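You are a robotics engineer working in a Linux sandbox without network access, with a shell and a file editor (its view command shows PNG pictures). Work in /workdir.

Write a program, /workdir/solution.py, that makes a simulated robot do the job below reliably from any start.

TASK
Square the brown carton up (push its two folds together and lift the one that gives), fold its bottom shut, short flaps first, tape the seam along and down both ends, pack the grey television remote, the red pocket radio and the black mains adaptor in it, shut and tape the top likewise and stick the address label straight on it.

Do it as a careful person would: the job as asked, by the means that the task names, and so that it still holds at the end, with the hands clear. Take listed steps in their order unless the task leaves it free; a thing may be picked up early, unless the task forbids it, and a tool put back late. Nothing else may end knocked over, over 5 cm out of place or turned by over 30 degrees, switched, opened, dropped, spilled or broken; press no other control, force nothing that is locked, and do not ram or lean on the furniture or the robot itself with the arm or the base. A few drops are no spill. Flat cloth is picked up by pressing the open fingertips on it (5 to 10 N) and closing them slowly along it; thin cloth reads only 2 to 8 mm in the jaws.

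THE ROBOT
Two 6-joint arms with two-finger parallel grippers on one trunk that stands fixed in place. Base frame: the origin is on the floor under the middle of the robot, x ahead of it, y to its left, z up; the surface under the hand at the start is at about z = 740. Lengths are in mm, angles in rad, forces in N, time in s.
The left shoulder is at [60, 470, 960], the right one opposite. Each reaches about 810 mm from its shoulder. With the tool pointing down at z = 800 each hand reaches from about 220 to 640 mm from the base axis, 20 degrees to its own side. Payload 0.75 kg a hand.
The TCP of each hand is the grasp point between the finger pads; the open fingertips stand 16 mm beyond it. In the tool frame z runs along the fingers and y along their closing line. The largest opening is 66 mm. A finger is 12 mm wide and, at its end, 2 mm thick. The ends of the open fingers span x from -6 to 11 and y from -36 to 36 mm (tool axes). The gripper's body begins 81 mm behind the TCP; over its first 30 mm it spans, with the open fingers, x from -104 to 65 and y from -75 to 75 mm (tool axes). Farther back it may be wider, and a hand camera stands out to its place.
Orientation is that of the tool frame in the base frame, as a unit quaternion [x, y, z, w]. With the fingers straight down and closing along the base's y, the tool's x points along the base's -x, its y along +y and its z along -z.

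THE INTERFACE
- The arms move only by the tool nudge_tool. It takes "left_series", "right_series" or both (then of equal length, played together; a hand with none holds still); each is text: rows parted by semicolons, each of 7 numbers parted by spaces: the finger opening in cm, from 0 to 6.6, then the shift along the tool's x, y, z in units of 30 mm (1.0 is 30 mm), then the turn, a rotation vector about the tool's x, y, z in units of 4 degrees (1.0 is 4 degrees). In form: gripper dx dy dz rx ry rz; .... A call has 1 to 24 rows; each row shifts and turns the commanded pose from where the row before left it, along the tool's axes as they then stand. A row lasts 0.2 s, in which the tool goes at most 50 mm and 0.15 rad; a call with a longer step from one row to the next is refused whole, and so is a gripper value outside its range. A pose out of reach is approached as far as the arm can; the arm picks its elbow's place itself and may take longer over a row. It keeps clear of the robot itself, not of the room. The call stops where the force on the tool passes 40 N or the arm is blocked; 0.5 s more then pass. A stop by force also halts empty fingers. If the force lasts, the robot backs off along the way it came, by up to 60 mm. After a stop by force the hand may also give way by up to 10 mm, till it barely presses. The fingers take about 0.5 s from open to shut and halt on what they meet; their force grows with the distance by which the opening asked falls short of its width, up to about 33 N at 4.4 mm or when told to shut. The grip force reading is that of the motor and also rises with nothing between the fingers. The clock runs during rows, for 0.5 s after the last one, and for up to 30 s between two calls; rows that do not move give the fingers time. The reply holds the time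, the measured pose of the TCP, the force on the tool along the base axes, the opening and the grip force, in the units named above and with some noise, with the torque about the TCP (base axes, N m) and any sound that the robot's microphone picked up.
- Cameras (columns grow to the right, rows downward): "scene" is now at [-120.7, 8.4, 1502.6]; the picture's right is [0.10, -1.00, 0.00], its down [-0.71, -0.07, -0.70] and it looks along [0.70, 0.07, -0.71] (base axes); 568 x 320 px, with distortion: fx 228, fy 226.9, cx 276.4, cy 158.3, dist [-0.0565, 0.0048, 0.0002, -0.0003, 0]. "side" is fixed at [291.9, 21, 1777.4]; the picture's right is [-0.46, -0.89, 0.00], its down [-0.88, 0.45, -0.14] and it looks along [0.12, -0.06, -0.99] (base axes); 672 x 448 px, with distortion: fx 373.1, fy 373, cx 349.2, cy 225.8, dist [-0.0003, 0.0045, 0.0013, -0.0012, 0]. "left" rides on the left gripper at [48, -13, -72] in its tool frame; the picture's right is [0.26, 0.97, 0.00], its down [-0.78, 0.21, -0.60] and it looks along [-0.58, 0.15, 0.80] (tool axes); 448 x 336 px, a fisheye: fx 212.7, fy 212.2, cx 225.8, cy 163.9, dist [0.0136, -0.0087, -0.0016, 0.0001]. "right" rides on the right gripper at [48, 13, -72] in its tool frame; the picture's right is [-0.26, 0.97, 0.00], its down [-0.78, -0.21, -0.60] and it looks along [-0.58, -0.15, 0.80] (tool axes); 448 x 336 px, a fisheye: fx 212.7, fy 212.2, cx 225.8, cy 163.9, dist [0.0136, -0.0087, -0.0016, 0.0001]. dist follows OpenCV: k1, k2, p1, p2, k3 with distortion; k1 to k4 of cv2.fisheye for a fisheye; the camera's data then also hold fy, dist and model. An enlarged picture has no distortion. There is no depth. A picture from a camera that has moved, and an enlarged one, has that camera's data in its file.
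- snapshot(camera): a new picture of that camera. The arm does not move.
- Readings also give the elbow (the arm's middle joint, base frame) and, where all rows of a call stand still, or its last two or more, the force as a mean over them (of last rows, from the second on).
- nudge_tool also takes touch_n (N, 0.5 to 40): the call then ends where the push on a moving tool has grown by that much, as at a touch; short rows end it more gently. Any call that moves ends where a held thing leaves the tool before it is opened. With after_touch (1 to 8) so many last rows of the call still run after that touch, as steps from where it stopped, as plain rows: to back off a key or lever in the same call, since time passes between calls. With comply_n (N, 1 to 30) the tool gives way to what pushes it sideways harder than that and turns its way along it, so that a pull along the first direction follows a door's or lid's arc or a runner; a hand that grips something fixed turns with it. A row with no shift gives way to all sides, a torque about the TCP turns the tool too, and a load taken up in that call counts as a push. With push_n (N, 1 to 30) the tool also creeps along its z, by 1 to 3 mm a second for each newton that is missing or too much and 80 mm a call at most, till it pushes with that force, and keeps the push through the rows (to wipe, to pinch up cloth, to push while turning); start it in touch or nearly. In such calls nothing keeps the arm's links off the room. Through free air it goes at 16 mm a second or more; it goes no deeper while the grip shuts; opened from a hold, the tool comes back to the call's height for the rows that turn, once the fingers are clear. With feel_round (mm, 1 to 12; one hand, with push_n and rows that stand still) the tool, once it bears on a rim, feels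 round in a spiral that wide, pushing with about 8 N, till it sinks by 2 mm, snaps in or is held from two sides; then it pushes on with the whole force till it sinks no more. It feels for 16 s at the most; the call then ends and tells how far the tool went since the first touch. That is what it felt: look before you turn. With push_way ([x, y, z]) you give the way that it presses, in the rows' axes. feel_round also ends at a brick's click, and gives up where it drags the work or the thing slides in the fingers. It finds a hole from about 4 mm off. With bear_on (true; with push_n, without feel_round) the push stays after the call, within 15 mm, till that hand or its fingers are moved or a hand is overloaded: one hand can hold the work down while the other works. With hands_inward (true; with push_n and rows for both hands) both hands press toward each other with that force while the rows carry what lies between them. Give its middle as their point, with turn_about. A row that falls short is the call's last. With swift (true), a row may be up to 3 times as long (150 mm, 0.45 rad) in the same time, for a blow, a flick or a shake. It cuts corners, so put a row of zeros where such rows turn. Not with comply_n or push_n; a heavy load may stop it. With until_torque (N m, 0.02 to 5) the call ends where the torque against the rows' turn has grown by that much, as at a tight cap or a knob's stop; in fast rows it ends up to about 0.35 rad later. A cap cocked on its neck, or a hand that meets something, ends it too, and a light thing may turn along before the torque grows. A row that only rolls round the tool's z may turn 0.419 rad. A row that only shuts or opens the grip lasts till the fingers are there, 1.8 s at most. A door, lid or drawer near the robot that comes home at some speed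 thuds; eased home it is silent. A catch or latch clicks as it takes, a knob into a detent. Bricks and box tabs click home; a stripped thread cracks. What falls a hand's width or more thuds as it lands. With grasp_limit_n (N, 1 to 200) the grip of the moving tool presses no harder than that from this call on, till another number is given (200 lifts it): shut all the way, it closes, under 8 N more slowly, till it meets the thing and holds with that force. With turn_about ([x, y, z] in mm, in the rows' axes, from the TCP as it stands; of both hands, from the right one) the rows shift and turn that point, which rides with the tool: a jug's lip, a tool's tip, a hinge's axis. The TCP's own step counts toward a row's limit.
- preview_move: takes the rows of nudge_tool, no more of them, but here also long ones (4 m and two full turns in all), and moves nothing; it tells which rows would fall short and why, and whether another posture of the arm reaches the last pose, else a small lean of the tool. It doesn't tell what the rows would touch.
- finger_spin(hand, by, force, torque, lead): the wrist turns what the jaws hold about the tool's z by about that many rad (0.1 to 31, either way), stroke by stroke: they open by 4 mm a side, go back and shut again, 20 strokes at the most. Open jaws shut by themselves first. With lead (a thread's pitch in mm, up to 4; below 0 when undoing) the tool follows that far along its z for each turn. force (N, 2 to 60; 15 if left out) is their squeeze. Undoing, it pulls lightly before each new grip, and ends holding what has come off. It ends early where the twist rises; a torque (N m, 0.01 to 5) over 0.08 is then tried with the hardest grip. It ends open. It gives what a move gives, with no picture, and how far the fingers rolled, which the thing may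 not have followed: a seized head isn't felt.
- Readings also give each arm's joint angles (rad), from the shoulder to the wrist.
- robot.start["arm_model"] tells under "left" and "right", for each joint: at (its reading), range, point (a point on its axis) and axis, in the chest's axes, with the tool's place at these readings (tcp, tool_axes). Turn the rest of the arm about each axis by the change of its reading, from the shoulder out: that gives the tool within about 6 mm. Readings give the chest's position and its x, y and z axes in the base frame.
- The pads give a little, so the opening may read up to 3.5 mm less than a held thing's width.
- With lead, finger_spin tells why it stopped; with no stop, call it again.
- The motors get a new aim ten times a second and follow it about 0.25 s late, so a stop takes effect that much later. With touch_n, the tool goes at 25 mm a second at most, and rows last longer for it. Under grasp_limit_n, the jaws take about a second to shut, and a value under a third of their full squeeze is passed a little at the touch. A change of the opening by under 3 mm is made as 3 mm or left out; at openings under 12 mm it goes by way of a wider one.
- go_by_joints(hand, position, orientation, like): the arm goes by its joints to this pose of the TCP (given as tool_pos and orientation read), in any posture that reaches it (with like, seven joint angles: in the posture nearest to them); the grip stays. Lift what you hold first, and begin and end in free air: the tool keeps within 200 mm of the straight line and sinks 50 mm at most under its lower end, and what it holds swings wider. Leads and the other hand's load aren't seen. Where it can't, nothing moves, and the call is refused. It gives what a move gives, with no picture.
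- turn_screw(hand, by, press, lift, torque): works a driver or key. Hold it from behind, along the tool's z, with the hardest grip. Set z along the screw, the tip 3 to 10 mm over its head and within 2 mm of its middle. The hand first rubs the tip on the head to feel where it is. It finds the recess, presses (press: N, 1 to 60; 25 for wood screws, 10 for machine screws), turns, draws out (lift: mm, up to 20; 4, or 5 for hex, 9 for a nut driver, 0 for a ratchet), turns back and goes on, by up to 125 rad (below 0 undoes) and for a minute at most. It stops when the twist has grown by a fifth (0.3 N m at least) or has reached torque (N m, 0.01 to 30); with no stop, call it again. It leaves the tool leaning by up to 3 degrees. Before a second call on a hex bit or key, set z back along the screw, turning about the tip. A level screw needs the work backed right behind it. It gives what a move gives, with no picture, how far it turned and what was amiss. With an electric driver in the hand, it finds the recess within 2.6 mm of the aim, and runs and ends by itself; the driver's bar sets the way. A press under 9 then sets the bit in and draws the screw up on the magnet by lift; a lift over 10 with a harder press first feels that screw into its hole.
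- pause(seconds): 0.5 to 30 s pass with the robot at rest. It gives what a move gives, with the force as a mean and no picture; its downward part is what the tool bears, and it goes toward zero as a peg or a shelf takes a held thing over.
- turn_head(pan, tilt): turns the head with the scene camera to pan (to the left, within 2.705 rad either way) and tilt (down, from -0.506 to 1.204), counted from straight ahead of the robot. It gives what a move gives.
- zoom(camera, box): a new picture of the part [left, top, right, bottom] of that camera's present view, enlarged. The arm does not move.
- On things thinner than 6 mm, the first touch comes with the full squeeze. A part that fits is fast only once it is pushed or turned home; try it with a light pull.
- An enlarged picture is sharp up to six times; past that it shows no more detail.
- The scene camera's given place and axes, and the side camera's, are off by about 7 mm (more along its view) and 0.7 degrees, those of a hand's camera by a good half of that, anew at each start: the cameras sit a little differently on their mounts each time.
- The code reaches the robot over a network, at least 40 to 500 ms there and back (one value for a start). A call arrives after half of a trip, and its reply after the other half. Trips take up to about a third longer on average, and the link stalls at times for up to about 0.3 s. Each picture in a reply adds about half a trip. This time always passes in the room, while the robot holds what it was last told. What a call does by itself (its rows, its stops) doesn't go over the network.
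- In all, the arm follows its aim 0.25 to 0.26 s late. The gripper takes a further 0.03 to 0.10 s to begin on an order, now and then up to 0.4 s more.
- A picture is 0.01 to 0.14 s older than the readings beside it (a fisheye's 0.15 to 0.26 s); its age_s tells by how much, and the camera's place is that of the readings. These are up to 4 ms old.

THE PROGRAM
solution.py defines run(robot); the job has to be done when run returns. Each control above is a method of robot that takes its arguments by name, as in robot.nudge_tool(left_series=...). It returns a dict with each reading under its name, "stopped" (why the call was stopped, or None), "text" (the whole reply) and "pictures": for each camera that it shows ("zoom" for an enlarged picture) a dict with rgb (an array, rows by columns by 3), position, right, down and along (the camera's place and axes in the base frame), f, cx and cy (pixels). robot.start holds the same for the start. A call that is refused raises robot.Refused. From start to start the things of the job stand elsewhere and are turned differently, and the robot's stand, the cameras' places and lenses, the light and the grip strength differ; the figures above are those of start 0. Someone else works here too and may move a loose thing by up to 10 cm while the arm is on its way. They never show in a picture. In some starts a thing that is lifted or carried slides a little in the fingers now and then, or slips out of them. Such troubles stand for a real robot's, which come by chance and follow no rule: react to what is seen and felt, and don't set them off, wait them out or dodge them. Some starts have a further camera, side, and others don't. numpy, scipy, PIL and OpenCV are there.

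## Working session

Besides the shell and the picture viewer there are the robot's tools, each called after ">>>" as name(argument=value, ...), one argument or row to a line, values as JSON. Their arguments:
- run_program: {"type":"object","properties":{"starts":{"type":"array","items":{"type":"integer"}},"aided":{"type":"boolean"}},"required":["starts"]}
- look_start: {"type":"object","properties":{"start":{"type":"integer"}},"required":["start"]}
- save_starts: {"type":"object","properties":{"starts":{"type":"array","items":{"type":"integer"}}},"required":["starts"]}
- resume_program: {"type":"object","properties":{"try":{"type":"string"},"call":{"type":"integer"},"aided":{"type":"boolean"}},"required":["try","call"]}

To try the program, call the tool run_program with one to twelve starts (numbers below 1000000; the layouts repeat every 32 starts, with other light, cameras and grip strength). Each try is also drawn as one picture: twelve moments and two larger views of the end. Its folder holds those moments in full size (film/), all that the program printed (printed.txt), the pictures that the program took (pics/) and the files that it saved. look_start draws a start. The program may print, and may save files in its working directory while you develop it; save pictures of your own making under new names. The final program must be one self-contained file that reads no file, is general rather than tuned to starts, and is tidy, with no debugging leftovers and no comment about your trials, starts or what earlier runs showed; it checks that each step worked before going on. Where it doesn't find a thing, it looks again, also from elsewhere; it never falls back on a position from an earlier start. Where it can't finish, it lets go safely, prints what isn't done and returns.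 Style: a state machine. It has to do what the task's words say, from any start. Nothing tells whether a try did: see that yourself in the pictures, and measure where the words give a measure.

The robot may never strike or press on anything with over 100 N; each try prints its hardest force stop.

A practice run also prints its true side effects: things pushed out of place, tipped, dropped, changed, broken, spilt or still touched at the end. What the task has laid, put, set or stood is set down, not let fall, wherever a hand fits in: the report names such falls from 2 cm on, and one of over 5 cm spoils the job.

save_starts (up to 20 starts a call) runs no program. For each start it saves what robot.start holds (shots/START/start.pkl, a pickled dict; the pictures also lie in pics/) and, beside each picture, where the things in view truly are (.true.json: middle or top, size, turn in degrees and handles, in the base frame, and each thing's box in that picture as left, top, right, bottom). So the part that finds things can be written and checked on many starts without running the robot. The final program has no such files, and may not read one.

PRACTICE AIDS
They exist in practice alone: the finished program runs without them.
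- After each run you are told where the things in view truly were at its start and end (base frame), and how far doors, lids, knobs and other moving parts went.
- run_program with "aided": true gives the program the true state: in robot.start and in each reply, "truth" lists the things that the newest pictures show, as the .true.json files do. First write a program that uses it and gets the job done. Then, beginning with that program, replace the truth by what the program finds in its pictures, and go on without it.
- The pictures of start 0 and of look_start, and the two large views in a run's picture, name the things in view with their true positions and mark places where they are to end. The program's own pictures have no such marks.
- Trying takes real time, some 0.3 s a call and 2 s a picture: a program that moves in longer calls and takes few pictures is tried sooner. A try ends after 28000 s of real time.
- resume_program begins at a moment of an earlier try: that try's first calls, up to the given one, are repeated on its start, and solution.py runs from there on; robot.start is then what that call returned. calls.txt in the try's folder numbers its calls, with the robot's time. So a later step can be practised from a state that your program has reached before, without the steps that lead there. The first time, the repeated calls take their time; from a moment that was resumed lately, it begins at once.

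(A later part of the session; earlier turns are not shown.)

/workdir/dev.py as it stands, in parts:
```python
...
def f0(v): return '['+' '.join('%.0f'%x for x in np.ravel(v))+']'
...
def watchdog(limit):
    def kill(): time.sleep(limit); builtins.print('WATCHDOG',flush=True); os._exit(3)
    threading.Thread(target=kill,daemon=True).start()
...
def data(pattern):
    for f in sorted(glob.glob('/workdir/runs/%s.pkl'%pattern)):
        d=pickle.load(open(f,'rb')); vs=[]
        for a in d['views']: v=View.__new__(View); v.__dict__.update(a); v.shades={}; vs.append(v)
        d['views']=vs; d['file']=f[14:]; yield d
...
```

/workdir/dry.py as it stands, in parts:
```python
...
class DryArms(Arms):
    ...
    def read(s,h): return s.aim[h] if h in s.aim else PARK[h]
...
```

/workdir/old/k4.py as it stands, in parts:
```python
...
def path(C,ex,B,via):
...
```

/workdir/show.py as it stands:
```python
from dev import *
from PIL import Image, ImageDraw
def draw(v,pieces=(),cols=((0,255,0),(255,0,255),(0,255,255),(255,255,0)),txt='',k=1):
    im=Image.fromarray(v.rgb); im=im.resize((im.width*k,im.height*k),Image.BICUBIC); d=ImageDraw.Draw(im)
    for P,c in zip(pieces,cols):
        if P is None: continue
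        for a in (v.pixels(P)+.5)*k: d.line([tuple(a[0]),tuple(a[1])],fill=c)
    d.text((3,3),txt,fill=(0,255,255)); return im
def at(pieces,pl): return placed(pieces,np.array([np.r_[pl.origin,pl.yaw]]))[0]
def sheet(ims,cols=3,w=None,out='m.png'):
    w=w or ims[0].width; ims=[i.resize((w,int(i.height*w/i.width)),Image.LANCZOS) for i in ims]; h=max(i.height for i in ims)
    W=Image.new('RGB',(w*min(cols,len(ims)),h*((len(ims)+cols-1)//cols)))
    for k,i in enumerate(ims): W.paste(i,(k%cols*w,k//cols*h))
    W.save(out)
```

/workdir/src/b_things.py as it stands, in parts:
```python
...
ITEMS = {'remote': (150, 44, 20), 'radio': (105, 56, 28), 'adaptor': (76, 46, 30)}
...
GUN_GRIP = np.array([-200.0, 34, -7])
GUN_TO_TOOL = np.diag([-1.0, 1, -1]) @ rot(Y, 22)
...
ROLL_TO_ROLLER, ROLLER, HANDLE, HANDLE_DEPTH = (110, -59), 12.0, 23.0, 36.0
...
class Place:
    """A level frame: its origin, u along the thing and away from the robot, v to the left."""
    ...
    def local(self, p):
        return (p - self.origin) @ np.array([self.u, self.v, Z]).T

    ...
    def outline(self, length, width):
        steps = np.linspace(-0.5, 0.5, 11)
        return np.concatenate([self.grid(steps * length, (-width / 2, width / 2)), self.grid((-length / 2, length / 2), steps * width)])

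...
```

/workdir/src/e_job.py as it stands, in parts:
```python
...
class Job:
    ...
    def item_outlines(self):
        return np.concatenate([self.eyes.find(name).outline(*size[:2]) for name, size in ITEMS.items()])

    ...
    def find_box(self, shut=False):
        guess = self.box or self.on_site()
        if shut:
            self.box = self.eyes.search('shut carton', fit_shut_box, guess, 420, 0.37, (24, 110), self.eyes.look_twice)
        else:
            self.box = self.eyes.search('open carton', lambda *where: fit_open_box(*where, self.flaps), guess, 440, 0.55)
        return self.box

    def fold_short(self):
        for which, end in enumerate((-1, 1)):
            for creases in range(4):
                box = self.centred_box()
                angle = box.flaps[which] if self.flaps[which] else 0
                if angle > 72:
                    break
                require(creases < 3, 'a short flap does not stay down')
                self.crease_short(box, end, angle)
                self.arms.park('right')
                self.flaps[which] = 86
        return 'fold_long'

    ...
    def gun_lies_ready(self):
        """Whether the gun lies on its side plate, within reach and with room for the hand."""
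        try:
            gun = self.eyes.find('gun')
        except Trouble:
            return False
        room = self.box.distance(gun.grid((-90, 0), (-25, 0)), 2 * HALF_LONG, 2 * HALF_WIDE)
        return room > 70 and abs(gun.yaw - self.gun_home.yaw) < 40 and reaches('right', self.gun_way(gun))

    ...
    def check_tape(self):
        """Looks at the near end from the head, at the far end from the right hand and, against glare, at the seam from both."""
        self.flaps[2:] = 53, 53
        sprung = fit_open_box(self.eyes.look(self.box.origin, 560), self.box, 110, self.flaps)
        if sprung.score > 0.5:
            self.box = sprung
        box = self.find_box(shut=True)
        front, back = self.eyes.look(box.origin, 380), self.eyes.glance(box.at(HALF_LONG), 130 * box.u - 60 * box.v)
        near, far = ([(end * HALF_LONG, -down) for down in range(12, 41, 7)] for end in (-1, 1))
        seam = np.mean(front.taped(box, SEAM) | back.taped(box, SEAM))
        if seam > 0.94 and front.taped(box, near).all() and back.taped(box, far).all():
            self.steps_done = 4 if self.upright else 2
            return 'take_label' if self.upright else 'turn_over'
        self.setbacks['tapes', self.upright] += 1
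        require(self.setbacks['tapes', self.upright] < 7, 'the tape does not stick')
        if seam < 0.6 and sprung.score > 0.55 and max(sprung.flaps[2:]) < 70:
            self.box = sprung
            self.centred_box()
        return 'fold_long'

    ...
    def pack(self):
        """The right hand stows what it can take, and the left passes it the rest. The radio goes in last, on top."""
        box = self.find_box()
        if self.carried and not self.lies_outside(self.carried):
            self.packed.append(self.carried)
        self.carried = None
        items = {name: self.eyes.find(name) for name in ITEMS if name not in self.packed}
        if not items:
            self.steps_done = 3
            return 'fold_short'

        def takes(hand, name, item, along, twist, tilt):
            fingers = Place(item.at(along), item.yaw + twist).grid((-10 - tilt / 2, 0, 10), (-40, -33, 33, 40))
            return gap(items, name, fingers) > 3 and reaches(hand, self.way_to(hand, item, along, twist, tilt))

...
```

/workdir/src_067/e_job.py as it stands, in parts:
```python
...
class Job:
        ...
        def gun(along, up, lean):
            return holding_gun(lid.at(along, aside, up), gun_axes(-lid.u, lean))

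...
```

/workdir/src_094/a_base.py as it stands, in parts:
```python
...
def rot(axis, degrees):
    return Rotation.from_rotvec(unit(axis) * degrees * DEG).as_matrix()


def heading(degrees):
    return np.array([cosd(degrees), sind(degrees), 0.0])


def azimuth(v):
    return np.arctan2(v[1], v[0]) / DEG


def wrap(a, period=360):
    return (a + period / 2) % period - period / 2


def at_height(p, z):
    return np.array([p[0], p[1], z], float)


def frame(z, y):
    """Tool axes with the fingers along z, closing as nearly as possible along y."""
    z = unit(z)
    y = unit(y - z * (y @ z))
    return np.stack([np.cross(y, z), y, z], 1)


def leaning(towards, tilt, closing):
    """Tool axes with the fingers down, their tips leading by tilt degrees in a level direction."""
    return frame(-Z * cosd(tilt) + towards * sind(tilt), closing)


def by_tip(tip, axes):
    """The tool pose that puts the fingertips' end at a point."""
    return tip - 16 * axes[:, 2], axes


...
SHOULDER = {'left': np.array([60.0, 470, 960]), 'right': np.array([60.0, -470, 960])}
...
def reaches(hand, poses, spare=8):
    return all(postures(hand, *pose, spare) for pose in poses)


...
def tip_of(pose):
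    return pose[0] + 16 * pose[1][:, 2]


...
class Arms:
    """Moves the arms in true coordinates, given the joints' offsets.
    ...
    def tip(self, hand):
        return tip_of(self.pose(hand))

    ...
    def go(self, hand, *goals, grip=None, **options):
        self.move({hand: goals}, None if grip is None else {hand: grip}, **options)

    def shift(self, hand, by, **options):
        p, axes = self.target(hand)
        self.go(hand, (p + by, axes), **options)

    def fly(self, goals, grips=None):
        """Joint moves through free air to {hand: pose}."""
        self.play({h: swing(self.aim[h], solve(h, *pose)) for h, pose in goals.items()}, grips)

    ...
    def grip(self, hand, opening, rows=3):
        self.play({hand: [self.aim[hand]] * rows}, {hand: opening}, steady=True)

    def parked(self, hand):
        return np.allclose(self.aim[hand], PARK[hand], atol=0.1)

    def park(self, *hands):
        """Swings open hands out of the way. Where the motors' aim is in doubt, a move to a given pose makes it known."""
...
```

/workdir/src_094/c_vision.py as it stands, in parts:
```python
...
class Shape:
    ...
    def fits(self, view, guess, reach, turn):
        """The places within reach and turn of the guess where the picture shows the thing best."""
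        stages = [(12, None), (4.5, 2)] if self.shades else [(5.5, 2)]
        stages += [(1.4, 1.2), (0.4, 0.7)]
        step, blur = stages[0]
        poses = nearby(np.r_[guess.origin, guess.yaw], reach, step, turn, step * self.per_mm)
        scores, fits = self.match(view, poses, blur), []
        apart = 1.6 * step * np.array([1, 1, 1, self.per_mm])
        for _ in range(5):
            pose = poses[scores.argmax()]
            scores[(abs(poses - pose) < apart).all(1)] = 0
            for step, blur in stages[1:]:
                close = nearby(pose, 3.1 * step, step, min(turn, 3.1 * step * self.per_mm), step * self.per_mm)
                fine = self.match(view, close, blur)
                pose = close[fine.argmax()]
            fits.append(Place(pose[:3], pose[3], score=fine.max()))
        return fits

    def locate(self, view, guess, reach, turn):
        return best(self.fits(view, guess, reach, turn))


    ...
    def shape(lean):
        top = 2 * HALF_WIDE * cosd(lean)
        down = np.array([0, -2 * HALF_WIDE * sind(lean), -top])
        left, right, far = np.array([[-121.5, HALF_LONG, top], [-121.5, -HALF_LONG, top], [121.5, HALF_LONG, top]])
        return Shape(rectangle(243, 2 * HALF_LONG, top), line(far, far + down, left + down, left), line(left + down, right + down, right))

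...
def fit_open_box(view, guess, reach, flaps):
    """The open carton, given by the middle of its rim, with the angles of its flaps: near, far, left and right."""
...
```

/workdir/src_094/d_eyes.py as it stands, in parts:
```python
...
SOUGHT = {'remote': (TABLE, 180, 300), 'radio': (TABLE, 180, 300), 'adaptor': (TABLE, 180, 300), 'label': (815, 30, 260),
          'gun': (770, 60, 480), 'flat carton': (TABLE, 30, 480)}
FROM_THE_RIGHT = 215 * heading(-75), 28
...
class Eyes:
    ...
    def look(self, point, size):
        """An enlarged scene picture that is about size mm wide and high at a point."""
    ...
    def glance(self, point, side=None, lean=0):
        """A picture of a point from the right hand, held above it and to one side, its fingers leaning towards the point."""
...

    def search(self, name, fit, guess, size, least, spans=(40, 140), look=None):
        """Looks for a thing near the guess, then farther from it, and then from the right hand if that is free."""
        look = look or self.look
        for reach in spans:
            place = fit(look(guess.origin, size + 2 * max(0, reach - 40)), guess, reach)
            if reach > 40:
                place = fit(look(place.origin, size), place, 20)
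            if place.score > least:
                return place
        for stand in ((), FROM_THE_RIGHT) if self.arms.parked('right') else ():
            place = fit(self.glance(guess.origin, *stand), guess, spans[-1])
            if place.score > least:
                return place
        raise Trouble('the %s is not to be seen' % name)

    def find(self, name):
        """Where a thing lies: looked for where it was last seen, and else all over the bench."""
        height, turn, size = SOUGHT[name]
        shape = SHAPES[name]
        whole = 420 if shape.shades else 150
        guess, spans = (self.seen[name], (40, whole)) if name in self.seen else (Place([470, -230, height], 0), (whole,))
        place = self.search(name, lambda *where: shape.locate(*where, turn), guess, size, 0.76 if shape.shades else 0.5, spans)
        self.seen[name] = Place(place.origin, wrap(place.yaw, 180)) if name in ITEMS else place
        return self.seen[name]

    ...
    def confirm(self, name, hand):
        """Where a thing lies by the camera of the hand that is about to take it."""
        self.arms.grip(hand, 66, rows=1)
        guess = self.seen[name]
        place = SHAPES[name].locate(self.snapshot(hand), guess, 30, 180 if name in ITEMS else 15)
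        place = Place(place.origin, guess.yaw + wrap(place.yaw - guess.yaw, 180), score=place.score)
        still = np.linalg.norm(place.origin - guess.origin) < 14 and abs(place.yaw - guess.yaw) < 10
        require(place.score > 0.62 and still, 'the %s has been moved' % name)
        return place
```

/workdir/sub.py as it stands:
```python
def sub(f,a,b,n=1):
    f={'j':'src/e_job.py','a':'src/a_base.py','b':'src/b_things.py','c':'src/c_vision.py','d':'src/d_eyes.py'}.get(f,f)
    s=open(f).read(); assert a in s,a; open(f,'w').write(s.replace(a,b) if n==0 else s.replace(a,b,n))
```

View /workdir/m.png

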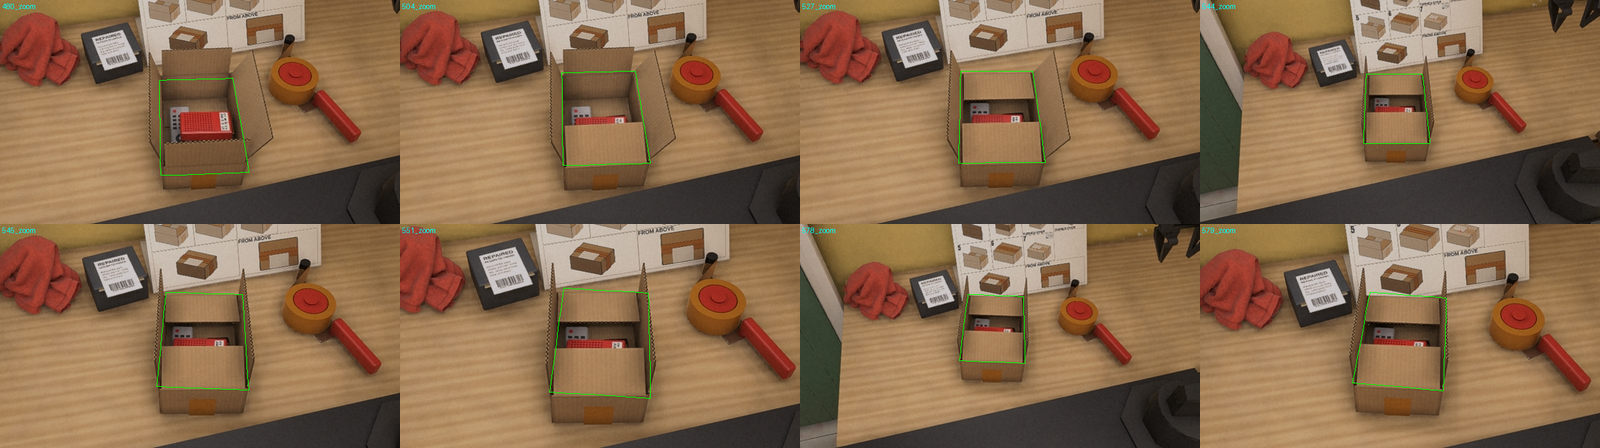

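```bash
cd /workdir; cp solution.py final_095.py; for f in runs/094_*/log.txt runs/089_*/log.txt runs/084_*/log.txt; do grep -B1 "== fold_long" $f | grep "see open" | sed -E 's/.* s([0-9.]+) \[(\S+) (\S+) .*/\2,\3/' | tr '\n' ' '; done; echo; cat > t38.py <<'E'
from show import *
for d in data('094_start2[2-4][35678]/data/*_misc'):
    if d['state']!='check_tape': continue
    p=fit_open_box(d['views'][-1],Place(d['box']['origin'],d['box']['yaw']),110,[86,86,53,53]); print('%s %.2f%s'%(d['file'][9:21],p.score,f0(p.flaps)),end=' | ')
E
timeout 60 python3 t38.py; cat > solution.py <<'E'
import sys; sys.path.insert(0,'/workdir')
from dev import *
def run(robot):
    watchdog(200)
    a=Arms(robot); a.park()
    def tryit(tag,h,poses):
        try:
            a.fly({h:poses[0]},{h:66}); a.go(h,*poses[1:]); a.grip(h,66)
            print(tag,'ok',f0(a.tip(h)-tip_of(poses[-1])),a.reply['text'][:0]); a.go(h,*poses[-2::-1])
        except Trouble as t:
            print(tag,t,f0(a.tip(h)),a.reply['text'][:300]); a.shift(h,120*Z+40*X); a.park(h)
    for x,tilt in (285,9),(262,9),(240,9),(240,0),(220,0),(220,-10):
        ax=leaning(X,tilt,Y)
        tryit((x,tilt),'right',[by_tip(np.array([x,-50,945.]),ax),by_tip(np.array([x,0,860.]),ax),by_tip(np.array([x,0,770.]),ax)])
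    a.park('right')
    end=np.array([241,-286,775.]); sh=SHOULDER['right']; bearing=azimuth(end-sh); turn=wrap(-48-bearing)
    for k in 0,1,2:
        aside=rot(np.cross(Z,np.array([-60+70*k,-120,0.])),35)
        def over(p,lean=np.eye(3)):
            axes=[lean@rot(Z,azimuth(p-sh))@rot(Y,-t)@frame(-Z,heading(90+turn)) for t in range(0,51,10)]
            return p,max(axes,key=lambda o:reaches('right',[(p,o)],20))
        tryit(('gun',k),'right',[over(at_height(end,1020)),over(end+70*aside@Z,aside),over(end+20*aside@Z,aside)])
    a.park('right')
    pl=Place([366,-386,770],-48); axes=rot(Z,-48); p=pl.at(*ROLL_TO_ROLLER)+axes@GUN_GRIP; ax=axes@GUN_TO_TOOL
    tryit('take','right',[(p+90*Z,ax),(p+35*Z,ax)])
E
```

```text
93,85 86,82 97,106 92,87 93,92 88,84 91,86 88,83 92,92 86,85 91,93 89,85 90,87 71,86 88,83 89,86 89,90 88,84 92,89 89,84 89,84 87,83 89,86 90,87 93,87 88,86 89,91 88,84 84,96 87,101 89,91 89,89 88,85 93,90 92,87 96,85 88,85 92,92 94,90 -32,46 89,84 85,88 88,85 88,84 96,91 88,84 84,84 88,82 92,89 89,86 89,88 88,84 91,88 89,86 89,80 90,86 92,91 88,84 89,91 89,84 93,84 88,84 86,89 89,85 85,84 88,83 90,85 96,90 92,86 95,92 88,88 
225/data/215 0.55[103 80 -7 55] | 225/data/317 0.57[74 44 -2 53] | 225/data/417 0.61[86 47 37 55] | 225/data/714 0.55[90 70 -1 54] | 225/data/817 0.53[90 97 -1 55] | 225/data/918 0.52[90 90 -1 54] | 226/data/215 0.54[88 45 41 52] | 226/data/559 0.48[86 64 38 55] | 227/data/216 0.61[82 46 3 50] | 227/data/494 0.56[81 3 5 49] | 227/data/598 0.48[82 98 44 50] | 227/data/699 0.47[80 98 43 51] | 228/data/219 0.66[89 45 -2 55] | 228/data/530 0.48[84 92 -2 54] | 233/data/217 0.63[76 47 1 51] | 233/data/320 0.60[72 47 1 54] | 233/data/419 0.57[88 48 1 54] | 233/data/716 0.45[90 69 43 51] | 236/data/214 0.64[90 87 55 49] | 236/data/226 0.46[96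 68 38 -27] | 236/data/328 0.54[76 80 -7 56] | 236/data/632 0.52[88 85 0 53] | 245/data/219 0.51[103 46 31 58] | 245/data/510 0.47[89 86 37 54] | 247/data/221 0.53[106 46 36 55] | 247/data/328 0.55[102 48 35 56] | 247/data/429 0.56[105 46 -9 95] | 247/data/707 0.45[93 81 35 58] | 247/data/815 0.46[110 44 33 61] | 247/data/919 0.50[89 43 36 57] | 248/data/216 0.60[96 42 -4 54] | 248/data/531 0.49[80 74 1 52] | 
```

>>> run_program(
  starts=[10],
  aided=true,
)

```text
start 10: the program crashed; ended at 3 s after 1 calls; force stops 0; side effects: none; picture: runs/096_start10/film.png
truly, at the start (base frame, mm): grey television remote middle [456.0, 78.0, 750.0], turned -86.0 degrees; brown carton inside top [439.0, -248.0, 818.0], turned -68.0 degrees; red pocket radio middle [383.0, -16.0, 754.0], turned -91.0 degrees; black mains adaptor middle [601.0, 52.0, 755.0], turned -84.0 degrees; address label middle [659.0, -134.0, 815.0], turned -90.0 degrees; brown carton left bottom flap middle [389.0, -231.0, 748.0], turned to 0.0 degrees (shut 90.0, open 0.0); brown carton front bottom flap middle [398.0, -265.0, 742.0], turned to 0.0 degrees (shut 90.0, open 0.0); brown carton left wall middle [463.0, -201.0, 748.0], turned to 2.0 degrees (shut 90.0, open 0.0); brown carton back bottom flap middle [454.0, -404.0, 751.0], turned to 0.0 degrees (shut 90.0, open 0.0); brown carton left top flap middle [537.0, -171.0, 748.0], turned to 0.0 degrees (shut 90.0, open 0.0); brown carton back wall middle [532.0, -373.0, 751.0], turned to 178.0 degrees (shut 90.0, open 0.0); brown carton front top flap middle [554.0, -202.0, 742.0], turned to 0.0 degrees (shut 90.0, open 0.0); brown carton right bottom flap middle [471.0, -435.0, 744.0], turned to -0.0 degrees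 (shut 90.0, open 0.0); brown carton right wall middle [545.0, -405.0, 744.0], turned to 2.0 degrees (shut 90.0, open 0.0); brown carton back top flap middle [610.0, -341.0, 751.0], turned to 0.0 degrees (shut 90.0, open 0.0); brown carton right top flap middle [619.0, -375.0, 744.0], turned to -0.0 degrees (shut 90.0, open 0.0)
truly, at the end (base frame, mm): grey television remote middle [456.0, 78.0, 750.0], turned -86.0 degrees; brown carton inside top [439.0, -248.0, 818.0], turned -68.0 degrees; red pocket radio middle [383.0, -16.0, 754.0], turned -91.0 degrees; black mains adaptor middle [601.0, 52.0, 755.0], turned -84.0 degrees; address label middle [659.0, -134.0, 815.0], turned -90.0 degrees; red tape gun middle [502.0, -586.0, 769.0], turned 3.0 degrees; brown carton back bottom flap middle [454.0, -404.0, 751.0], turned to 0.0 degrees (shut 90.0, open 0.0); brown carton right bottom flap middle [471.0, -435.0, 744.0], turned to -0.0 degrees (shut 90.0, open 0.0); brown carton right wall middle [545.0, -405.0, 744.0], turned to 2.0 degrees (shut 90.0, open 0.0); brown carton back wall middle [532.0, -373.0, 751.0], turned to 178.0 degrees (shut 90.0, open 0.0); brass thumb nut middle [642.0, -520.0, 1374.0], turned -90.0 degrees; brass thumb nut middle [642.0, -566.0, 1374.0], turned -90.0 degrees; brown carton front bottom flap middle [398.0, -265.0, 742.0], turned to 0.0 degrees (shut 90.0, open 0.0); brass thumb nut middle [642.0, -474.0, 1374.0], turned -90.0 degrees
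truly, parts that move: brown carton left bottom flap turns from 90 (shut) to 0 (open) degrees: 0 at the start, 0 to 0 on the way, 0 at the end; brown carton front bottom flap turns from 90 (shut) to 0 (open) degrees: 0 at the start, 0 to 0 on the way, 0 at the end; brown carton left wall turns from 90 (shut) to 0 (open) degrees: 2 at the start, 2 to 2 on the way, 2 at the end; brown carton back bottom flap turns from 90 (shut) to 0 (open) degrees: 0 at the start, 0 to 0 on the way, 0 at the end; brown carton left top flap turns from 90 (shut) to 0 (open) degrees: 0 at the start, 0 to 0 on the way, 0 at the end; brown carton back wall turns from 90 (shut) to 0 (open) degrees: 178 at the start, 178 to 178 on the way, 178 at the end; brown carton front top flap turns from 90 (shut) to 0 (open) degrees: 0 at the start, 0 to 0 on the way, 0 at the end; brown carton right bottom flap turns from 90 (shut) to 0 (open) degrees: -0 at the start, -0 to -0 on the way, -0 at the end
Traceback (most recent call last):
  File "solution.py", line 5, in run
    a=Arms(robot); a.park()
                   ~~~~~~^^
  File "/workdir/src/a_base.py", line 359, in park
    self.play({h: swing(self.aim[h], PARK[h]) for h in hands}, dict.fromkeys(hands, 66))
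    ~~~~~~~~~^^^^^^^^^^^^^^^^^^^^^^^^^^^^^^^^^^^^^^^^^^^^^^^^^^^^^^^^^^^^^^^^^^^^^^^^^^^
  File "/workdir/dev.py", line 85, in play
    S.rep(tag,list(paths))
    ~~~~~^^^^^^^^^^^^^^^^^
TypeError: Robot.__getattr__.<locals>.call() takes 0 positional arguments but 2 were given
```

```bash
cd /workdir; sed -i 's/^from dev import \*/from final_095 import *\nfrom dev import f0,watchdog/' solution.py; cat > e.py <<'E'
from sub import sub
sub('j',"                if angle > 72:\n","                if angle > 79:\n")
sub('j',"""        if sprung.score > 0.5:
            self.box = sprung
        box = self.find_box(shut=True)
""","""        if sprung.score > 0.5:
            self.box = sprung
        if sprung.score > 0.6 and max(sprung.flaps[2:]) < 25:
            self.flaps[2:] = sprung.flaps[2:]
            return 'fold_short'
        box = self.find_box(shut=True)
""")
sub('c',"        for _ in range(5):\n            pose = poses[scores.argmax()]","        for _ in range(5 + int(reach // 100)):\n            pose = poses[scores.argmax()]")
sub('d','''    def search(self, name, fit, guess, size, least, spans=(40, 140), look=None):
        """Looks for a thing near the guess, then farther from it, and then from the right hand if that is free."""
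''','''    def search(self, name, fit, guess, size, least, spans=(40, 140), look=None, partly=False):
        """Looks for a thing near the guess, then farther from it, and then from the right hand if that is free.

        For a thing that may be partly hidden a poorer fit will do, if the head and the hand see it in the same place.
        """
''')
sub('d',"place = fit(look(place.origin, size), place, 20)","place = fit(look(place.origin, size), place, max(20, reach / 9))")
sub('d','''        for stand in ((), FROM_THE_RIGHT) if self.arms.parked('right') else ():
            place = fit(self.glance(guess.origin, *stand), guess, spans[-1])
            if place.score > least:
                return place
''','''        glimpsed = partly and place.score > least - 0.13
        glances = [(place, 60, ())] * int(glimpsed) + [(guess, spans[-1], stand) for stand in ((), FROM_THE_RIGHT)]
        for aim, reach, stand in glances if self.arms.parked('right') else ():
            close = fit(self.glance(aim.origin, *stand), aim, reach)
            if close.score > least - 0.1 * (glimpsed and np.linalg.norm(close.origin - place.origin) < 45):
                return close
''')
sub('d',"    def find(self, name):","    def find(self, name, partly=False):")
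sub('d',"""        place = self.search(name, lambda *where: shape.locate(*where, turn), guess, size, 0.76 if shape.shades else 0.5, spans)
""","""        least = 0.76 if shape.shades else 0.5
        place = self.search(name, lambda *where: shape.locate(*where, turn), guess, size, least, spans, partly=partly)
""")
sub('d',"        still = np.linalg.norm(place.origin - guess.origin) < 14 and abs(place.yaw - guess.yaw) < 10\n","        off = guess.local(place.origin) / [26 if name in ITEMS else 14, 14, 1]\n        still = np.linalg.norm(off) < 1 and abs(place.yaw - guess.yaw) < 10\n")
sub('d',"'gun': (770, 60, 480)","'gun': (770, 90, 480)")
sub('j',"self.eyes.find(name).outline(*size[:2])","self.eyes.find(name, partly=True).outline(*size[:2])")
sub('j',"items = {name: self.eyes.find(name) for name","items = {name: self.eyes.find(name, partly=True) for name")
sub('j',"abs(gun.yaw - self.gun_home.yaw) < 40 and","-80 < wrap(gun.yaw - self.gun_home.yaw) < 40 and")
E
python3 e.py
```

```text
(no output)
```

>>> run_program(
  starts=[10],
  aided=true,
)

```text
start 10: the program ran to its end; ended at 96 s after 46 calls; force stops 0; side effects: none; picture: runs/097_start10/film.png
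truly, at the start (base frame, mm): grey television remote middle [456.0, 78.0, 750.0], turned -86.0 degrees; brown carton inside top [439.0, -248.0, 818.0], turned -68.0 degrees; red pocket radio middle [383.0, -16.0, 754.0], turned -91.0 degrees; black mains adaptor middle [601.0, 52.0, 755.0], turned -84.0 degrees; address label middle [659.0, -134.0, 815.0], turned -90.0 degrees; brown carton left bottom flap middle [389.0, -231.0, 748.0], turned to 0.0 degrees (shut 90.0, open 0.0); brown carton front bottom flap middle [398.0, -265.0, 742.0], turned to 0.0 degrees (shut 90.0, open 0.0); brown carton left wall middle [463.0, -201.0, 748.0], turned to 2.0 degrees (shut 90.0, open 0.0); brown carton back bottom flap middle [454.0, -404.0, 751.0], turned to 0.0 degrees (shut 90.0, open 0.0); brown carton left top flap middle [537.0, -171.0, 748.0], turned to 0.0 degrees (shut 90.0, open 0.0); brown carton back wall middle [532.0, -373.0, 751.0], turned to 178.0 degrees (shut 90.0, open 0.0); brown carton front top flap middle [554.0, -202.0, 742.0], turned to 0.0 degrees (shut 90.0, open 0.0); brown carton right bottom flap middle [471.0, -435.0, 744.0], turned to -0.0 degrees (shut 90.0, open 0.0); brown carton right wall middle [545.0, -405.0, 744.0], turned to 2.0 degrees (shut 90.0, open 0.0); brown carton back top flap middle [610.0, -341.0, 751.0], turned to 0.0 degrees (shut 90.0, open 0.0); brown carton right top flap middle [619.0, -375.0, 744.0], turned to -0.0 degrees (shut 90.0, open 0.0)
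truly, at the end (base frame, mm): grey television remote middle [456.0, 78.0, 750.0], turned -86.0 degrees; brown carton inside top [439.0, -248.0, 818.0], turned -68.0 degrees; red pocket radio middle [383.0, -16.0, 754.0], turned -91.0 degrees; black mains adaptor middle [601.0, 52.0, 755.0], turned -84.0 degrees; address label middle [659.0, -134.0, 815.0], turned -90.0 degrees; brown carton front bottom flap middle [398.0, -265.0, 742.0], turned to 0.0 degrees (shut 90.0, open 0.0); brown carton left bottom flap middle [389.0, -231.0, 748.0], turned to 0.0 degrees (shut 90.0, open 0.0); brown carton back bottom flap middle [454.0, -404.0, 751.0], turned to 0.0 degrees (shut 90.0, open 0.0); brown carton right bottom flap middle [471.0, -435.0, 744.0], turned to -0.0 degrees (shut 90.0, open 0.0); brown carton left wall middle [463.0, -201.0, 748.0], turned to 2.0 degrees (shut 90.0, open 0.0); brown carton back wall middle [532.0, -373.0, 751.0], turned to 178.0 degrees (shut 90.0, open 0.0); brown carton right wall middle [545.0, -405.0, 744.0], turned to 2.0 degrees (shut 90.0, open 0.0); brown carton left top flap middle [537.0, -171.0, 748.0], turned to 0.0 degrees (shut 90.0, open 0.0); brown carton back top flap middle [610.0, -341.0, 751.0], turned to 0.0 degrees (shut 90.0, open 0.0); brown carton right top flap middle [619.0, -375.0, 744.0], turned to -0.0 degrees (shut 90.0, open 0.0); red tape gun middle [502.0, -586.0, 769.0], turned 3.0 degrees
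truly, parts that move: brown carton left bottom flap turns from 90 (shut) to 0 (open) degrees: 0 at the start, 0 to 0 on the way, 0 at the end; brown carton front bottom flap turns from 90 (shut) to 0 (open) degrees: 0 at the start, 0 to 0 on the way, 0 at the end; brown carton left wall turns from 90 (shut) to 0 (open) degrees: 2 at the start, 2 to 2 on the way, 2 at the end; brown carton back bottom flap turns from 90 (shut) to 0 (open) degrees: 0 at the start, 0 to 0 on the way, 0 at the end; brown carton left top flap turns from 90 (shut) to 0 (open) degrees: 0 at the start, 0 to 0 on the way, 0 at the end; brown carton back wall turns from 90 (shut) to 0 (open) degrees: 178 at the start, 178 to 178 on the way, 178 at the end; brown carton front top flap turns from 90 (shut) to 0 (open) degrees: 0 at the start, 0 to 0 on the way, 0 at the end; brown carton right bottom flap turns from 90 (shut) to 0 (open) degrees: -0 at the start, -0 to -0 on the way, -0 at the end
(285, 9) ok [-0 -1 -2] 
(262, 9) ok [-2 -1 0] 
(240, 9) ok [-1 -0 3] 
(240, 0) ok [-2 1 -1] 
(220, 0) ok [-1 1 2] 
(220, -10) ok [-1 -0 1] 
('gun', 0) the arm was held up [224 -306 835] time_s: 61.2
left_tool_pos: [327.9, 401.5, 1067.7]
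left_orientation: [0.001, 1.0, -0.003, 0.015]
left_ft_force: [-2.2, 0.7, 0.8]
left_wrist_torque: [-0.02, 0.01, -0.04]
left_width: 66.0
left_grip_force: 0.1
left_joint angles: [0.251, -0.293, 0.0, 1.854, 0.0, 1.55, 0.25]
left_elbow: [30.9, 476.8, 126
('gun', 1) ok [1 1 -1] 
('gun', 2) ok [3 1 -1] 
take ok [-0 2 -0]
```

```bash
cd /workdir && grep -n "def fetch_gun" -A75 src/e_job.py
```

```text
383:    def fetch_gun(self):
384-        """Lifts a fallen gun by its handle's end, so that it swings nose down in the jaws, and takes it to its place."""
385-        if self.gun_lies_ready():
386-            return 'check_tape'
387-        self.setbacks['fetches'] += 1
388-        require(self.setbacks['fetches'] < 8, 'the gun cannot be laid ready')
389-        arms, shoulder = self.arms, SHOULDER['right']
390-        guess = Place(at_height(self.box.at(130, -160), TABLE), 0)
391-        gun = self.eyes.search('fallen gun', fit_fallen_gun, guess, 560, 0.52, (220,), self.eyes.look_twice)
392-        require(self.box.local(gun.origin)[0] > -HALF_LONG, 'the gun is not on the bench')
393-        roll, end = gun.rest[0], gun.at(*at_rest(gun.rest, HANDLE_END))
394-        end[2] = max(end[2], TABLE + 21)
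395-        bearing = azimuth(end - shoulder)
396-        turn = np.clip(wrap(gun.yaw + roll // 180 * 180 - bearing), -160, 160)
397-        room = self.box.distance(end[None], 2 * HALF_LONG, 2 * HALF_WIDE)
398-        aside = rot(np.cross(Z, end - self.box.at(np.clip(self.box.local(end)[0], -60, 60))), np.clip(62 - room / 2, 0, 35))
399-
400-        def over(p, lean=np.eye(3)):
401-            """The fingers point down, but for the lean and for what the arm's reach asks."""
402-            axes = [lean @ rot(Z, azimuth(p - shoulder)) @ rot(Y, -tilt) @ frame(-Z, heading(90 + turn)) for tilt in range(0, 51, 10)]
403-            return p, max(axes, key=lambda option: reaches('right', [(p, option)], 20))
404-
405-        top = at_height(end, TABLE + 325)
406-        sweep = azimuth(self.gun_home.origin - shoulder) - bearing
407-        way = [shoulder + rot(Z, part * sweep) @ (top - shoulder) for part in (0, 0.3, 0.6)] + [at_height(self.gun_home.origin, top[2])]
408-        arms.fly({'right': over(at_height(end, 1020))}, {'right': 66})
409-        arms.go('right', over(end + 50 * aside @ Z, aside))
410-        arms.creep({'right': [over(end, aside)]})
411-        arms.grip('right', 0, rows=4)
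412-        self.check_hold('right', 'gun', HANDLE_DEPTH if roll % 180 else HANDLE)
413-        arms.held, self.put_back = 'right', functools.partial(self.lay_gun, 0.6 * (roll % 180))
414-        arms.go('right', *map(over, way), speed=100)
415-        self.put_back()
416-        return 'fetch_gun'
417-
418-    def lay_gun(self, roll):
419-        """Draws the hanging gun back over its nose till it lies. One that is gripped by its sides is then rolled over."""
420-        arms, home = self.arms, Place(at_height(self.gun_home.at(0, HANDLE_END[1]), TABLE), self.gun_home.yaw)
421-        way = [(home.at(along, 0, up), leaning(home.u, tilt, home.v))
422-               for along, up, tilt in ((0, 325, 0), (100, 296, 35), (-30, 266, 35), (-100, 245, 20), (-158, 205, 0), (-158, 32, 0))]
423-        arms.fly({'right': way[0]})
424-        arms.go('right', *way[1:], speed=80)
425-        axes = rot(home.u, roll) @ way[-1][1]
426-        arms.go('right', (way[-1][0] + roll / 5 * Z, axes))
427-        arms.held = None
428-        arms.grip('right', 64)
429-        arms.shift('right', 20 * Z - 60 * axes[:, 2])
430-        arms.shift('right', 120 * Z + 50 * home.u)
431-        arms.park('right')
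432-
433-    def take_gun(self):
434-        arms = self.arms
435-        if arms.parked('left') or not self.gun_lies_ready():
436-            self.let_go(HANDS)
437-            return 'fetch_gun'
438-        p, axes = self.gun_way(self.eyes.seen['gun'])[0]
439-        arms.fly({'right': (p + 90 * Z, axes)}, {'right': 66})
440-        arms.shift('right', -30 * Z)
441-        gun = self.eyes.confirm('gun', 'right')
442-        if not self.gun_out and np.linalg.norm(gun.origin - self.gun_home.origin) > 32:
443-            self.gun_home = gun
444-        way = self.gun_way(gun)
445-        arms.go('right', (way[0][0] + 30 * Z, way[0][1]))
446-        arms.creep({'right': [way[0]]})
447-        arms.grip('right', 0, rows=4)
448-        self.check_hold('right', 'gun', HANDLE)
449-        arms.held, self.put_back, self.gun_out = 'right', self.return_gun, True
450-        arms.go('right', *way[1:])
451-        arms.shift('right', 220 * Z)
452-        self.check_hold('right', 'gun', HANDLE)
453-        return 'tape'
454-
455-    def check_hold(self, hand, name, width):
456-        if abs(self.arms.width(hand) + 1.5 - width) > 7:
457-            self.arms.held = None
458-            raise Trouble('the %s is not in the jaws' % name)
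```

```bash
cd /workdir && cat build.py sub.py && grep -n "partly" -r src dry.py dev.py && diff -r src_094 src | head -200
```

```text
"""Concatenates src/*.py into solution.py. With an argument, a logger is appended."""
import glob,sys
text=''.join(open(f).read() for f in sorted(glob.glob('/workdir/src/*.py')))
if len(sys.argv)>1:
    first=text[:text.index(open('/workdir/src/e_job.py').read()[:200])].count('\n'); last=text.count('\n')
    dev=open('/workdir/dev.py').read()
    dev=dev[dev.index('def f0'):]
    dev=dev.replace("if f.filename.endswith('job.py')]","if f.filename==play.__code__.co_filename and %d<f.lineno<=%d]"%(first,last)).replace("fr[-1].lineno) if fr","fr[-1].lineno-%d) if fr"%first)
    text+='\nimport os,re,sys,glob,pickle,threading,time,traceback,types,builtins\nNS=globals()\n'+dev+'''
_m=types.ModuleType('job'); sys.modules['job']=_m
for _c in Place,View,Views: _c.__module__='job'; setattr(_m,_c.__name__,_c)
def run(robot):
    drive(robot,%s)
'''%sys.argv[1]
open('/workdir/solution.py','w').write(text)
def sub(f,a,b,n=1):
    f={'j':'src/e_job.py','a':'src/a_base.py','b':'src/b_things.py','c':'src/c_vision.py','d':'src/d_eyes.py'}.get(f,f)
    s=open(f).read(); assert a in s,a; open(f,'w').write(s.replace(a,b) if n==0 else s.replace(a,b,n))
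src/d_eyes.py:82:    def search(self, name, fit, guess, size, least, spans=(40, 140), look=None, partly=False):
src/d_eyes.py:85:        For a thing that may be partly hidden a poorer fit will do, if the head and the hand see it in the same place.
src/d_eyes.py:94:        glimpsed = partly and place.score > least - 0.13
src/d_eyes.py:102:    def find(self, name, partly=False):
src/d_eyes.py:109:        place = self.search(name, lambda *where: shape.locate(*where, turn), guess, size, least, spans, partly=partly)
src/e_job.py:91:        return np.concatenate([self.eyes.find(name, partly=True).outline(*size[:2]) for name, size in ITEMS.items()])
src/e_job.py:666:        items = {name: self.eyes.find(name, partly=True) for name in ITEMS if name not in self.packed}
diff -r src_094/b_things.py src/b_things.py
66c66
<     As the gun leans back its roller veers to the right, but in weak jaws it gives as much to the left.
---
>     As the gun leans back its roller veers to the right, and in weak jaws it gives somewhat to the left.
84c84
<         across = np.interp(lean, (-35, 12), (7 - 9 * self.looseness, -1.5))
---
>         across = np.interp(lean, (-35, 12), (9 - 3 * self.looseness, -1.5))
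diff -r src_094/c_vision.py src/c_vision.py
213c213
<         for _ in range(5):
---
>         for _ in range(5 + int(reach // 100)):
diff -r src_094/d_eyes.py src/d_eyes.py
16c16
<           'gun': (770, 60, 480), 'flat carton': (TABLE, 30, 480)}
---
>           'gun': (770, 90, 480), 'flat carton': (TABLE, 30, 480)}
82,83c82,86
<     def search(self, name, fit, guess, size, least, spans=(40, 140), look=None):
<         """Looks for a thing near the guess, then farther from it, and then from the right hand if that is free."""
---
>     def search(self, name, fit, guess, size, least, spans=(40, 140), look=None, partly=False):
>         """Looks for a thing near the guess, then farther from it, and then from the right hand if that is free.
> 
>         For a thing that may be partly hidden a poorer fit will do, if the head and the hand see it in the same place.
>         """
88,92c91
<                 place = fit(look(place.origin, size), place, 20)
<             if place.score > least:
<                 return place
<         for stand in ((), FROM_THE_RIGHT) if self.arms.parked('right') else ():
<             place = fit(self.glance(guess.origin, *stand), guess, spans[-1])
---
>                 place = fit(look(place.origin, size), place, max(20, reach / 9))
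94a94,99
>         glimpsed = partly and place.score > least - 0.13
>         glances = [(place, 60, ())] * int(glimpsed) + [(guess, spans[-1], stand) for stand in ((), FROM_THE_RIGHT)]
>         for aim, reach, stand in glances if self.arms.parked('right') else ():
>             close = fit(self.glance(aim.origin, *stand), aim, reach)
>             if close.score > least - 0.1 * (glimpsed and np.linalg.norm(close.origin - place.origin) < 45):
>                 return close
97c102
<     def find(self, name):
---
>     def find(self, name, partly=False):
103c108,109
<         place = self.search(name, lambda *where: shape.locate(*where, turn), guess, size, 0.76 if shape.shades else 0.5, spans)
---
>         least = 0.76 if shape.shades else 0.5
>         place = self.search(name, lambda *where: shape.locate(*where, turn), guess, size, least, spans, partly=partly)
119c125,126
<         still = np.linalg.norm(place.origin - guess.origin) < 14 and abs(place.yaw - guess.yaw) < 10
---
>         off = guess.local(place.origin) / [26 if name in ITEMS else 14, 14, 1]
>         still = np.linalg.norm(off) < 1 and abs(place.yaw - guess.yaw) < 10
diff -r src_094/e_job.py src/e_job.py
91c91
<         return np.concatenate([self.eyes.find(name).outline(*size[:2]) for name, size in ITEMS.items()])
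---
>         return np.concatenate([self.eyes.find(name, partly=True).outline(*size[:2]) for name, size in ITEMS.items()])
248c248
<                 if angle > 72:
---
>                 if angle > 79:
381c381
<         return room > 70 and abs(gun.yaw - self.gun_home.yaw) < 40 and reaches('right', self.gun_way(gun))
---
>         return room > 70 and -80 < wrap(gun.yaw - self.gun_home.yaw) < 40 and reaches('right', self.gun_way(gun))
465c465
<         aside = (0, -7, 7, -12)[self.strips[self.upright] % 4]
---
>         aside = (0, 7, -9, 12, -15)[self.strips[self.upright] % 5]
482d481
<         print('roller', reckoned.local(places[scores.argmax()]).round(), round(scores.max(), 2))
562a562,564
>         if sprung.score > 0.6 and max(sprung.flaps[2:]) < 25:
>             self.flaps[2:] = sprung.flaps[2:]
>             return 'fold_short'
567d568
<         print('covered', round(seam, 2), front.taped(box, near).mean(), back.taped(box, far).mean())
665c666
<         items = {name: self.eyes.find(name) for name in ITEMS if name not in self.packed}
---
>         items = {name: self.eyes.find(name, partly=True) for name in ITEMS if name not in self.packed}
793d793
<         print('stowed', name, floor.local(stowed.origin).round(), round(stowed.yaw - floor.yaw), round(stowed.score, 2))
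```

```bash
cd /workdir && grep -n "setbacks" src/e_job.py && python3 - <<'E'
from sub import sub
sub('j',"""        aside = rot(np.cross(Z, end - self.box.at(np.clip(self.box.local(end)[0], -60, 60))), np.clip(62 - room / 2, 0, 35))
""","""        away = end - self.box.at(np.clip(self.box.local(end)[0], -60, 60))
        if end[0] < 340:
            away[0] = max(away[0], 10) + 70 * self.setbacks['fetch_gun', self.upright]
        aside = rot(np.cross(Z, away), np.clip(62 - room / 2, 0, 35))
""")
E
(time DROOP=8 python3 dry.py $(seq 0 28) 2>&1 | grep -E '!|cannot|tilt0|no room|Error|Traceback') 2>&1 | tail -20; python3 build.py; python3 -c "import ast;ast.parse(open('solution.py').read())"; python3 -m pyflakes solution.py 2>&1 | head; wc -l solution.py; grep -n "print" solution.py
```

```text
20:        self.setbacks, self.strips = collections.Counter(), collections.Counter()
39:            self.setbacks[self.state, self.upright] += 1
40:            if self.setbacks[self.state, self.upright] > (12 if self.state == 'pack' else 4):
121:        if room(flat) > -2 * self.setbacks['slides'] and tilts(flat, 4) and abs(flat.yaw) < 16:
124:        self.setbacks['slides'] += 1
125:        require(self.setbacks['slides'] < 7, 'the flat carton does not go where there is room')
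387:        self.setbacks['fetches'] += 1
388:        require(self.setbacks['fetches'] < 8, 'the gun cannot be laid ready')
572:        self.setbacks['tapes', self.upright] += 1
573:        require(self.setbacks['tapes', self.upright] < 7, 'the tape does not stick')
627:            self.setbacks['turns'] += 1
628:            require(self.setbacks['turns'] < 4, 'the carton does not turn over')
869:            self.setbacks['labels'] += 1
870:            require(self.setbacks['labels'] < 4, 'the label is not on the carton')
Traceback (most recent call last):
TypeError: DryEyes.find() got an unexpected keyword argument 'partly'

real	0m0.402s
user	0m0.490s
sys	0m0.050s
python3.13: No module named pyflakes
1877 solution.py
1034:            print('%s: %s' % (self.state, trouble))
1044:        print('Not done: ' + ', '.join(STEPS[self.steps_done:]))
1057:                print('letting go: %s' % trouble)
1872:            print('Not done: the label is %.0f degrees askew' % abs(label.yaw - spot.yaw))
```

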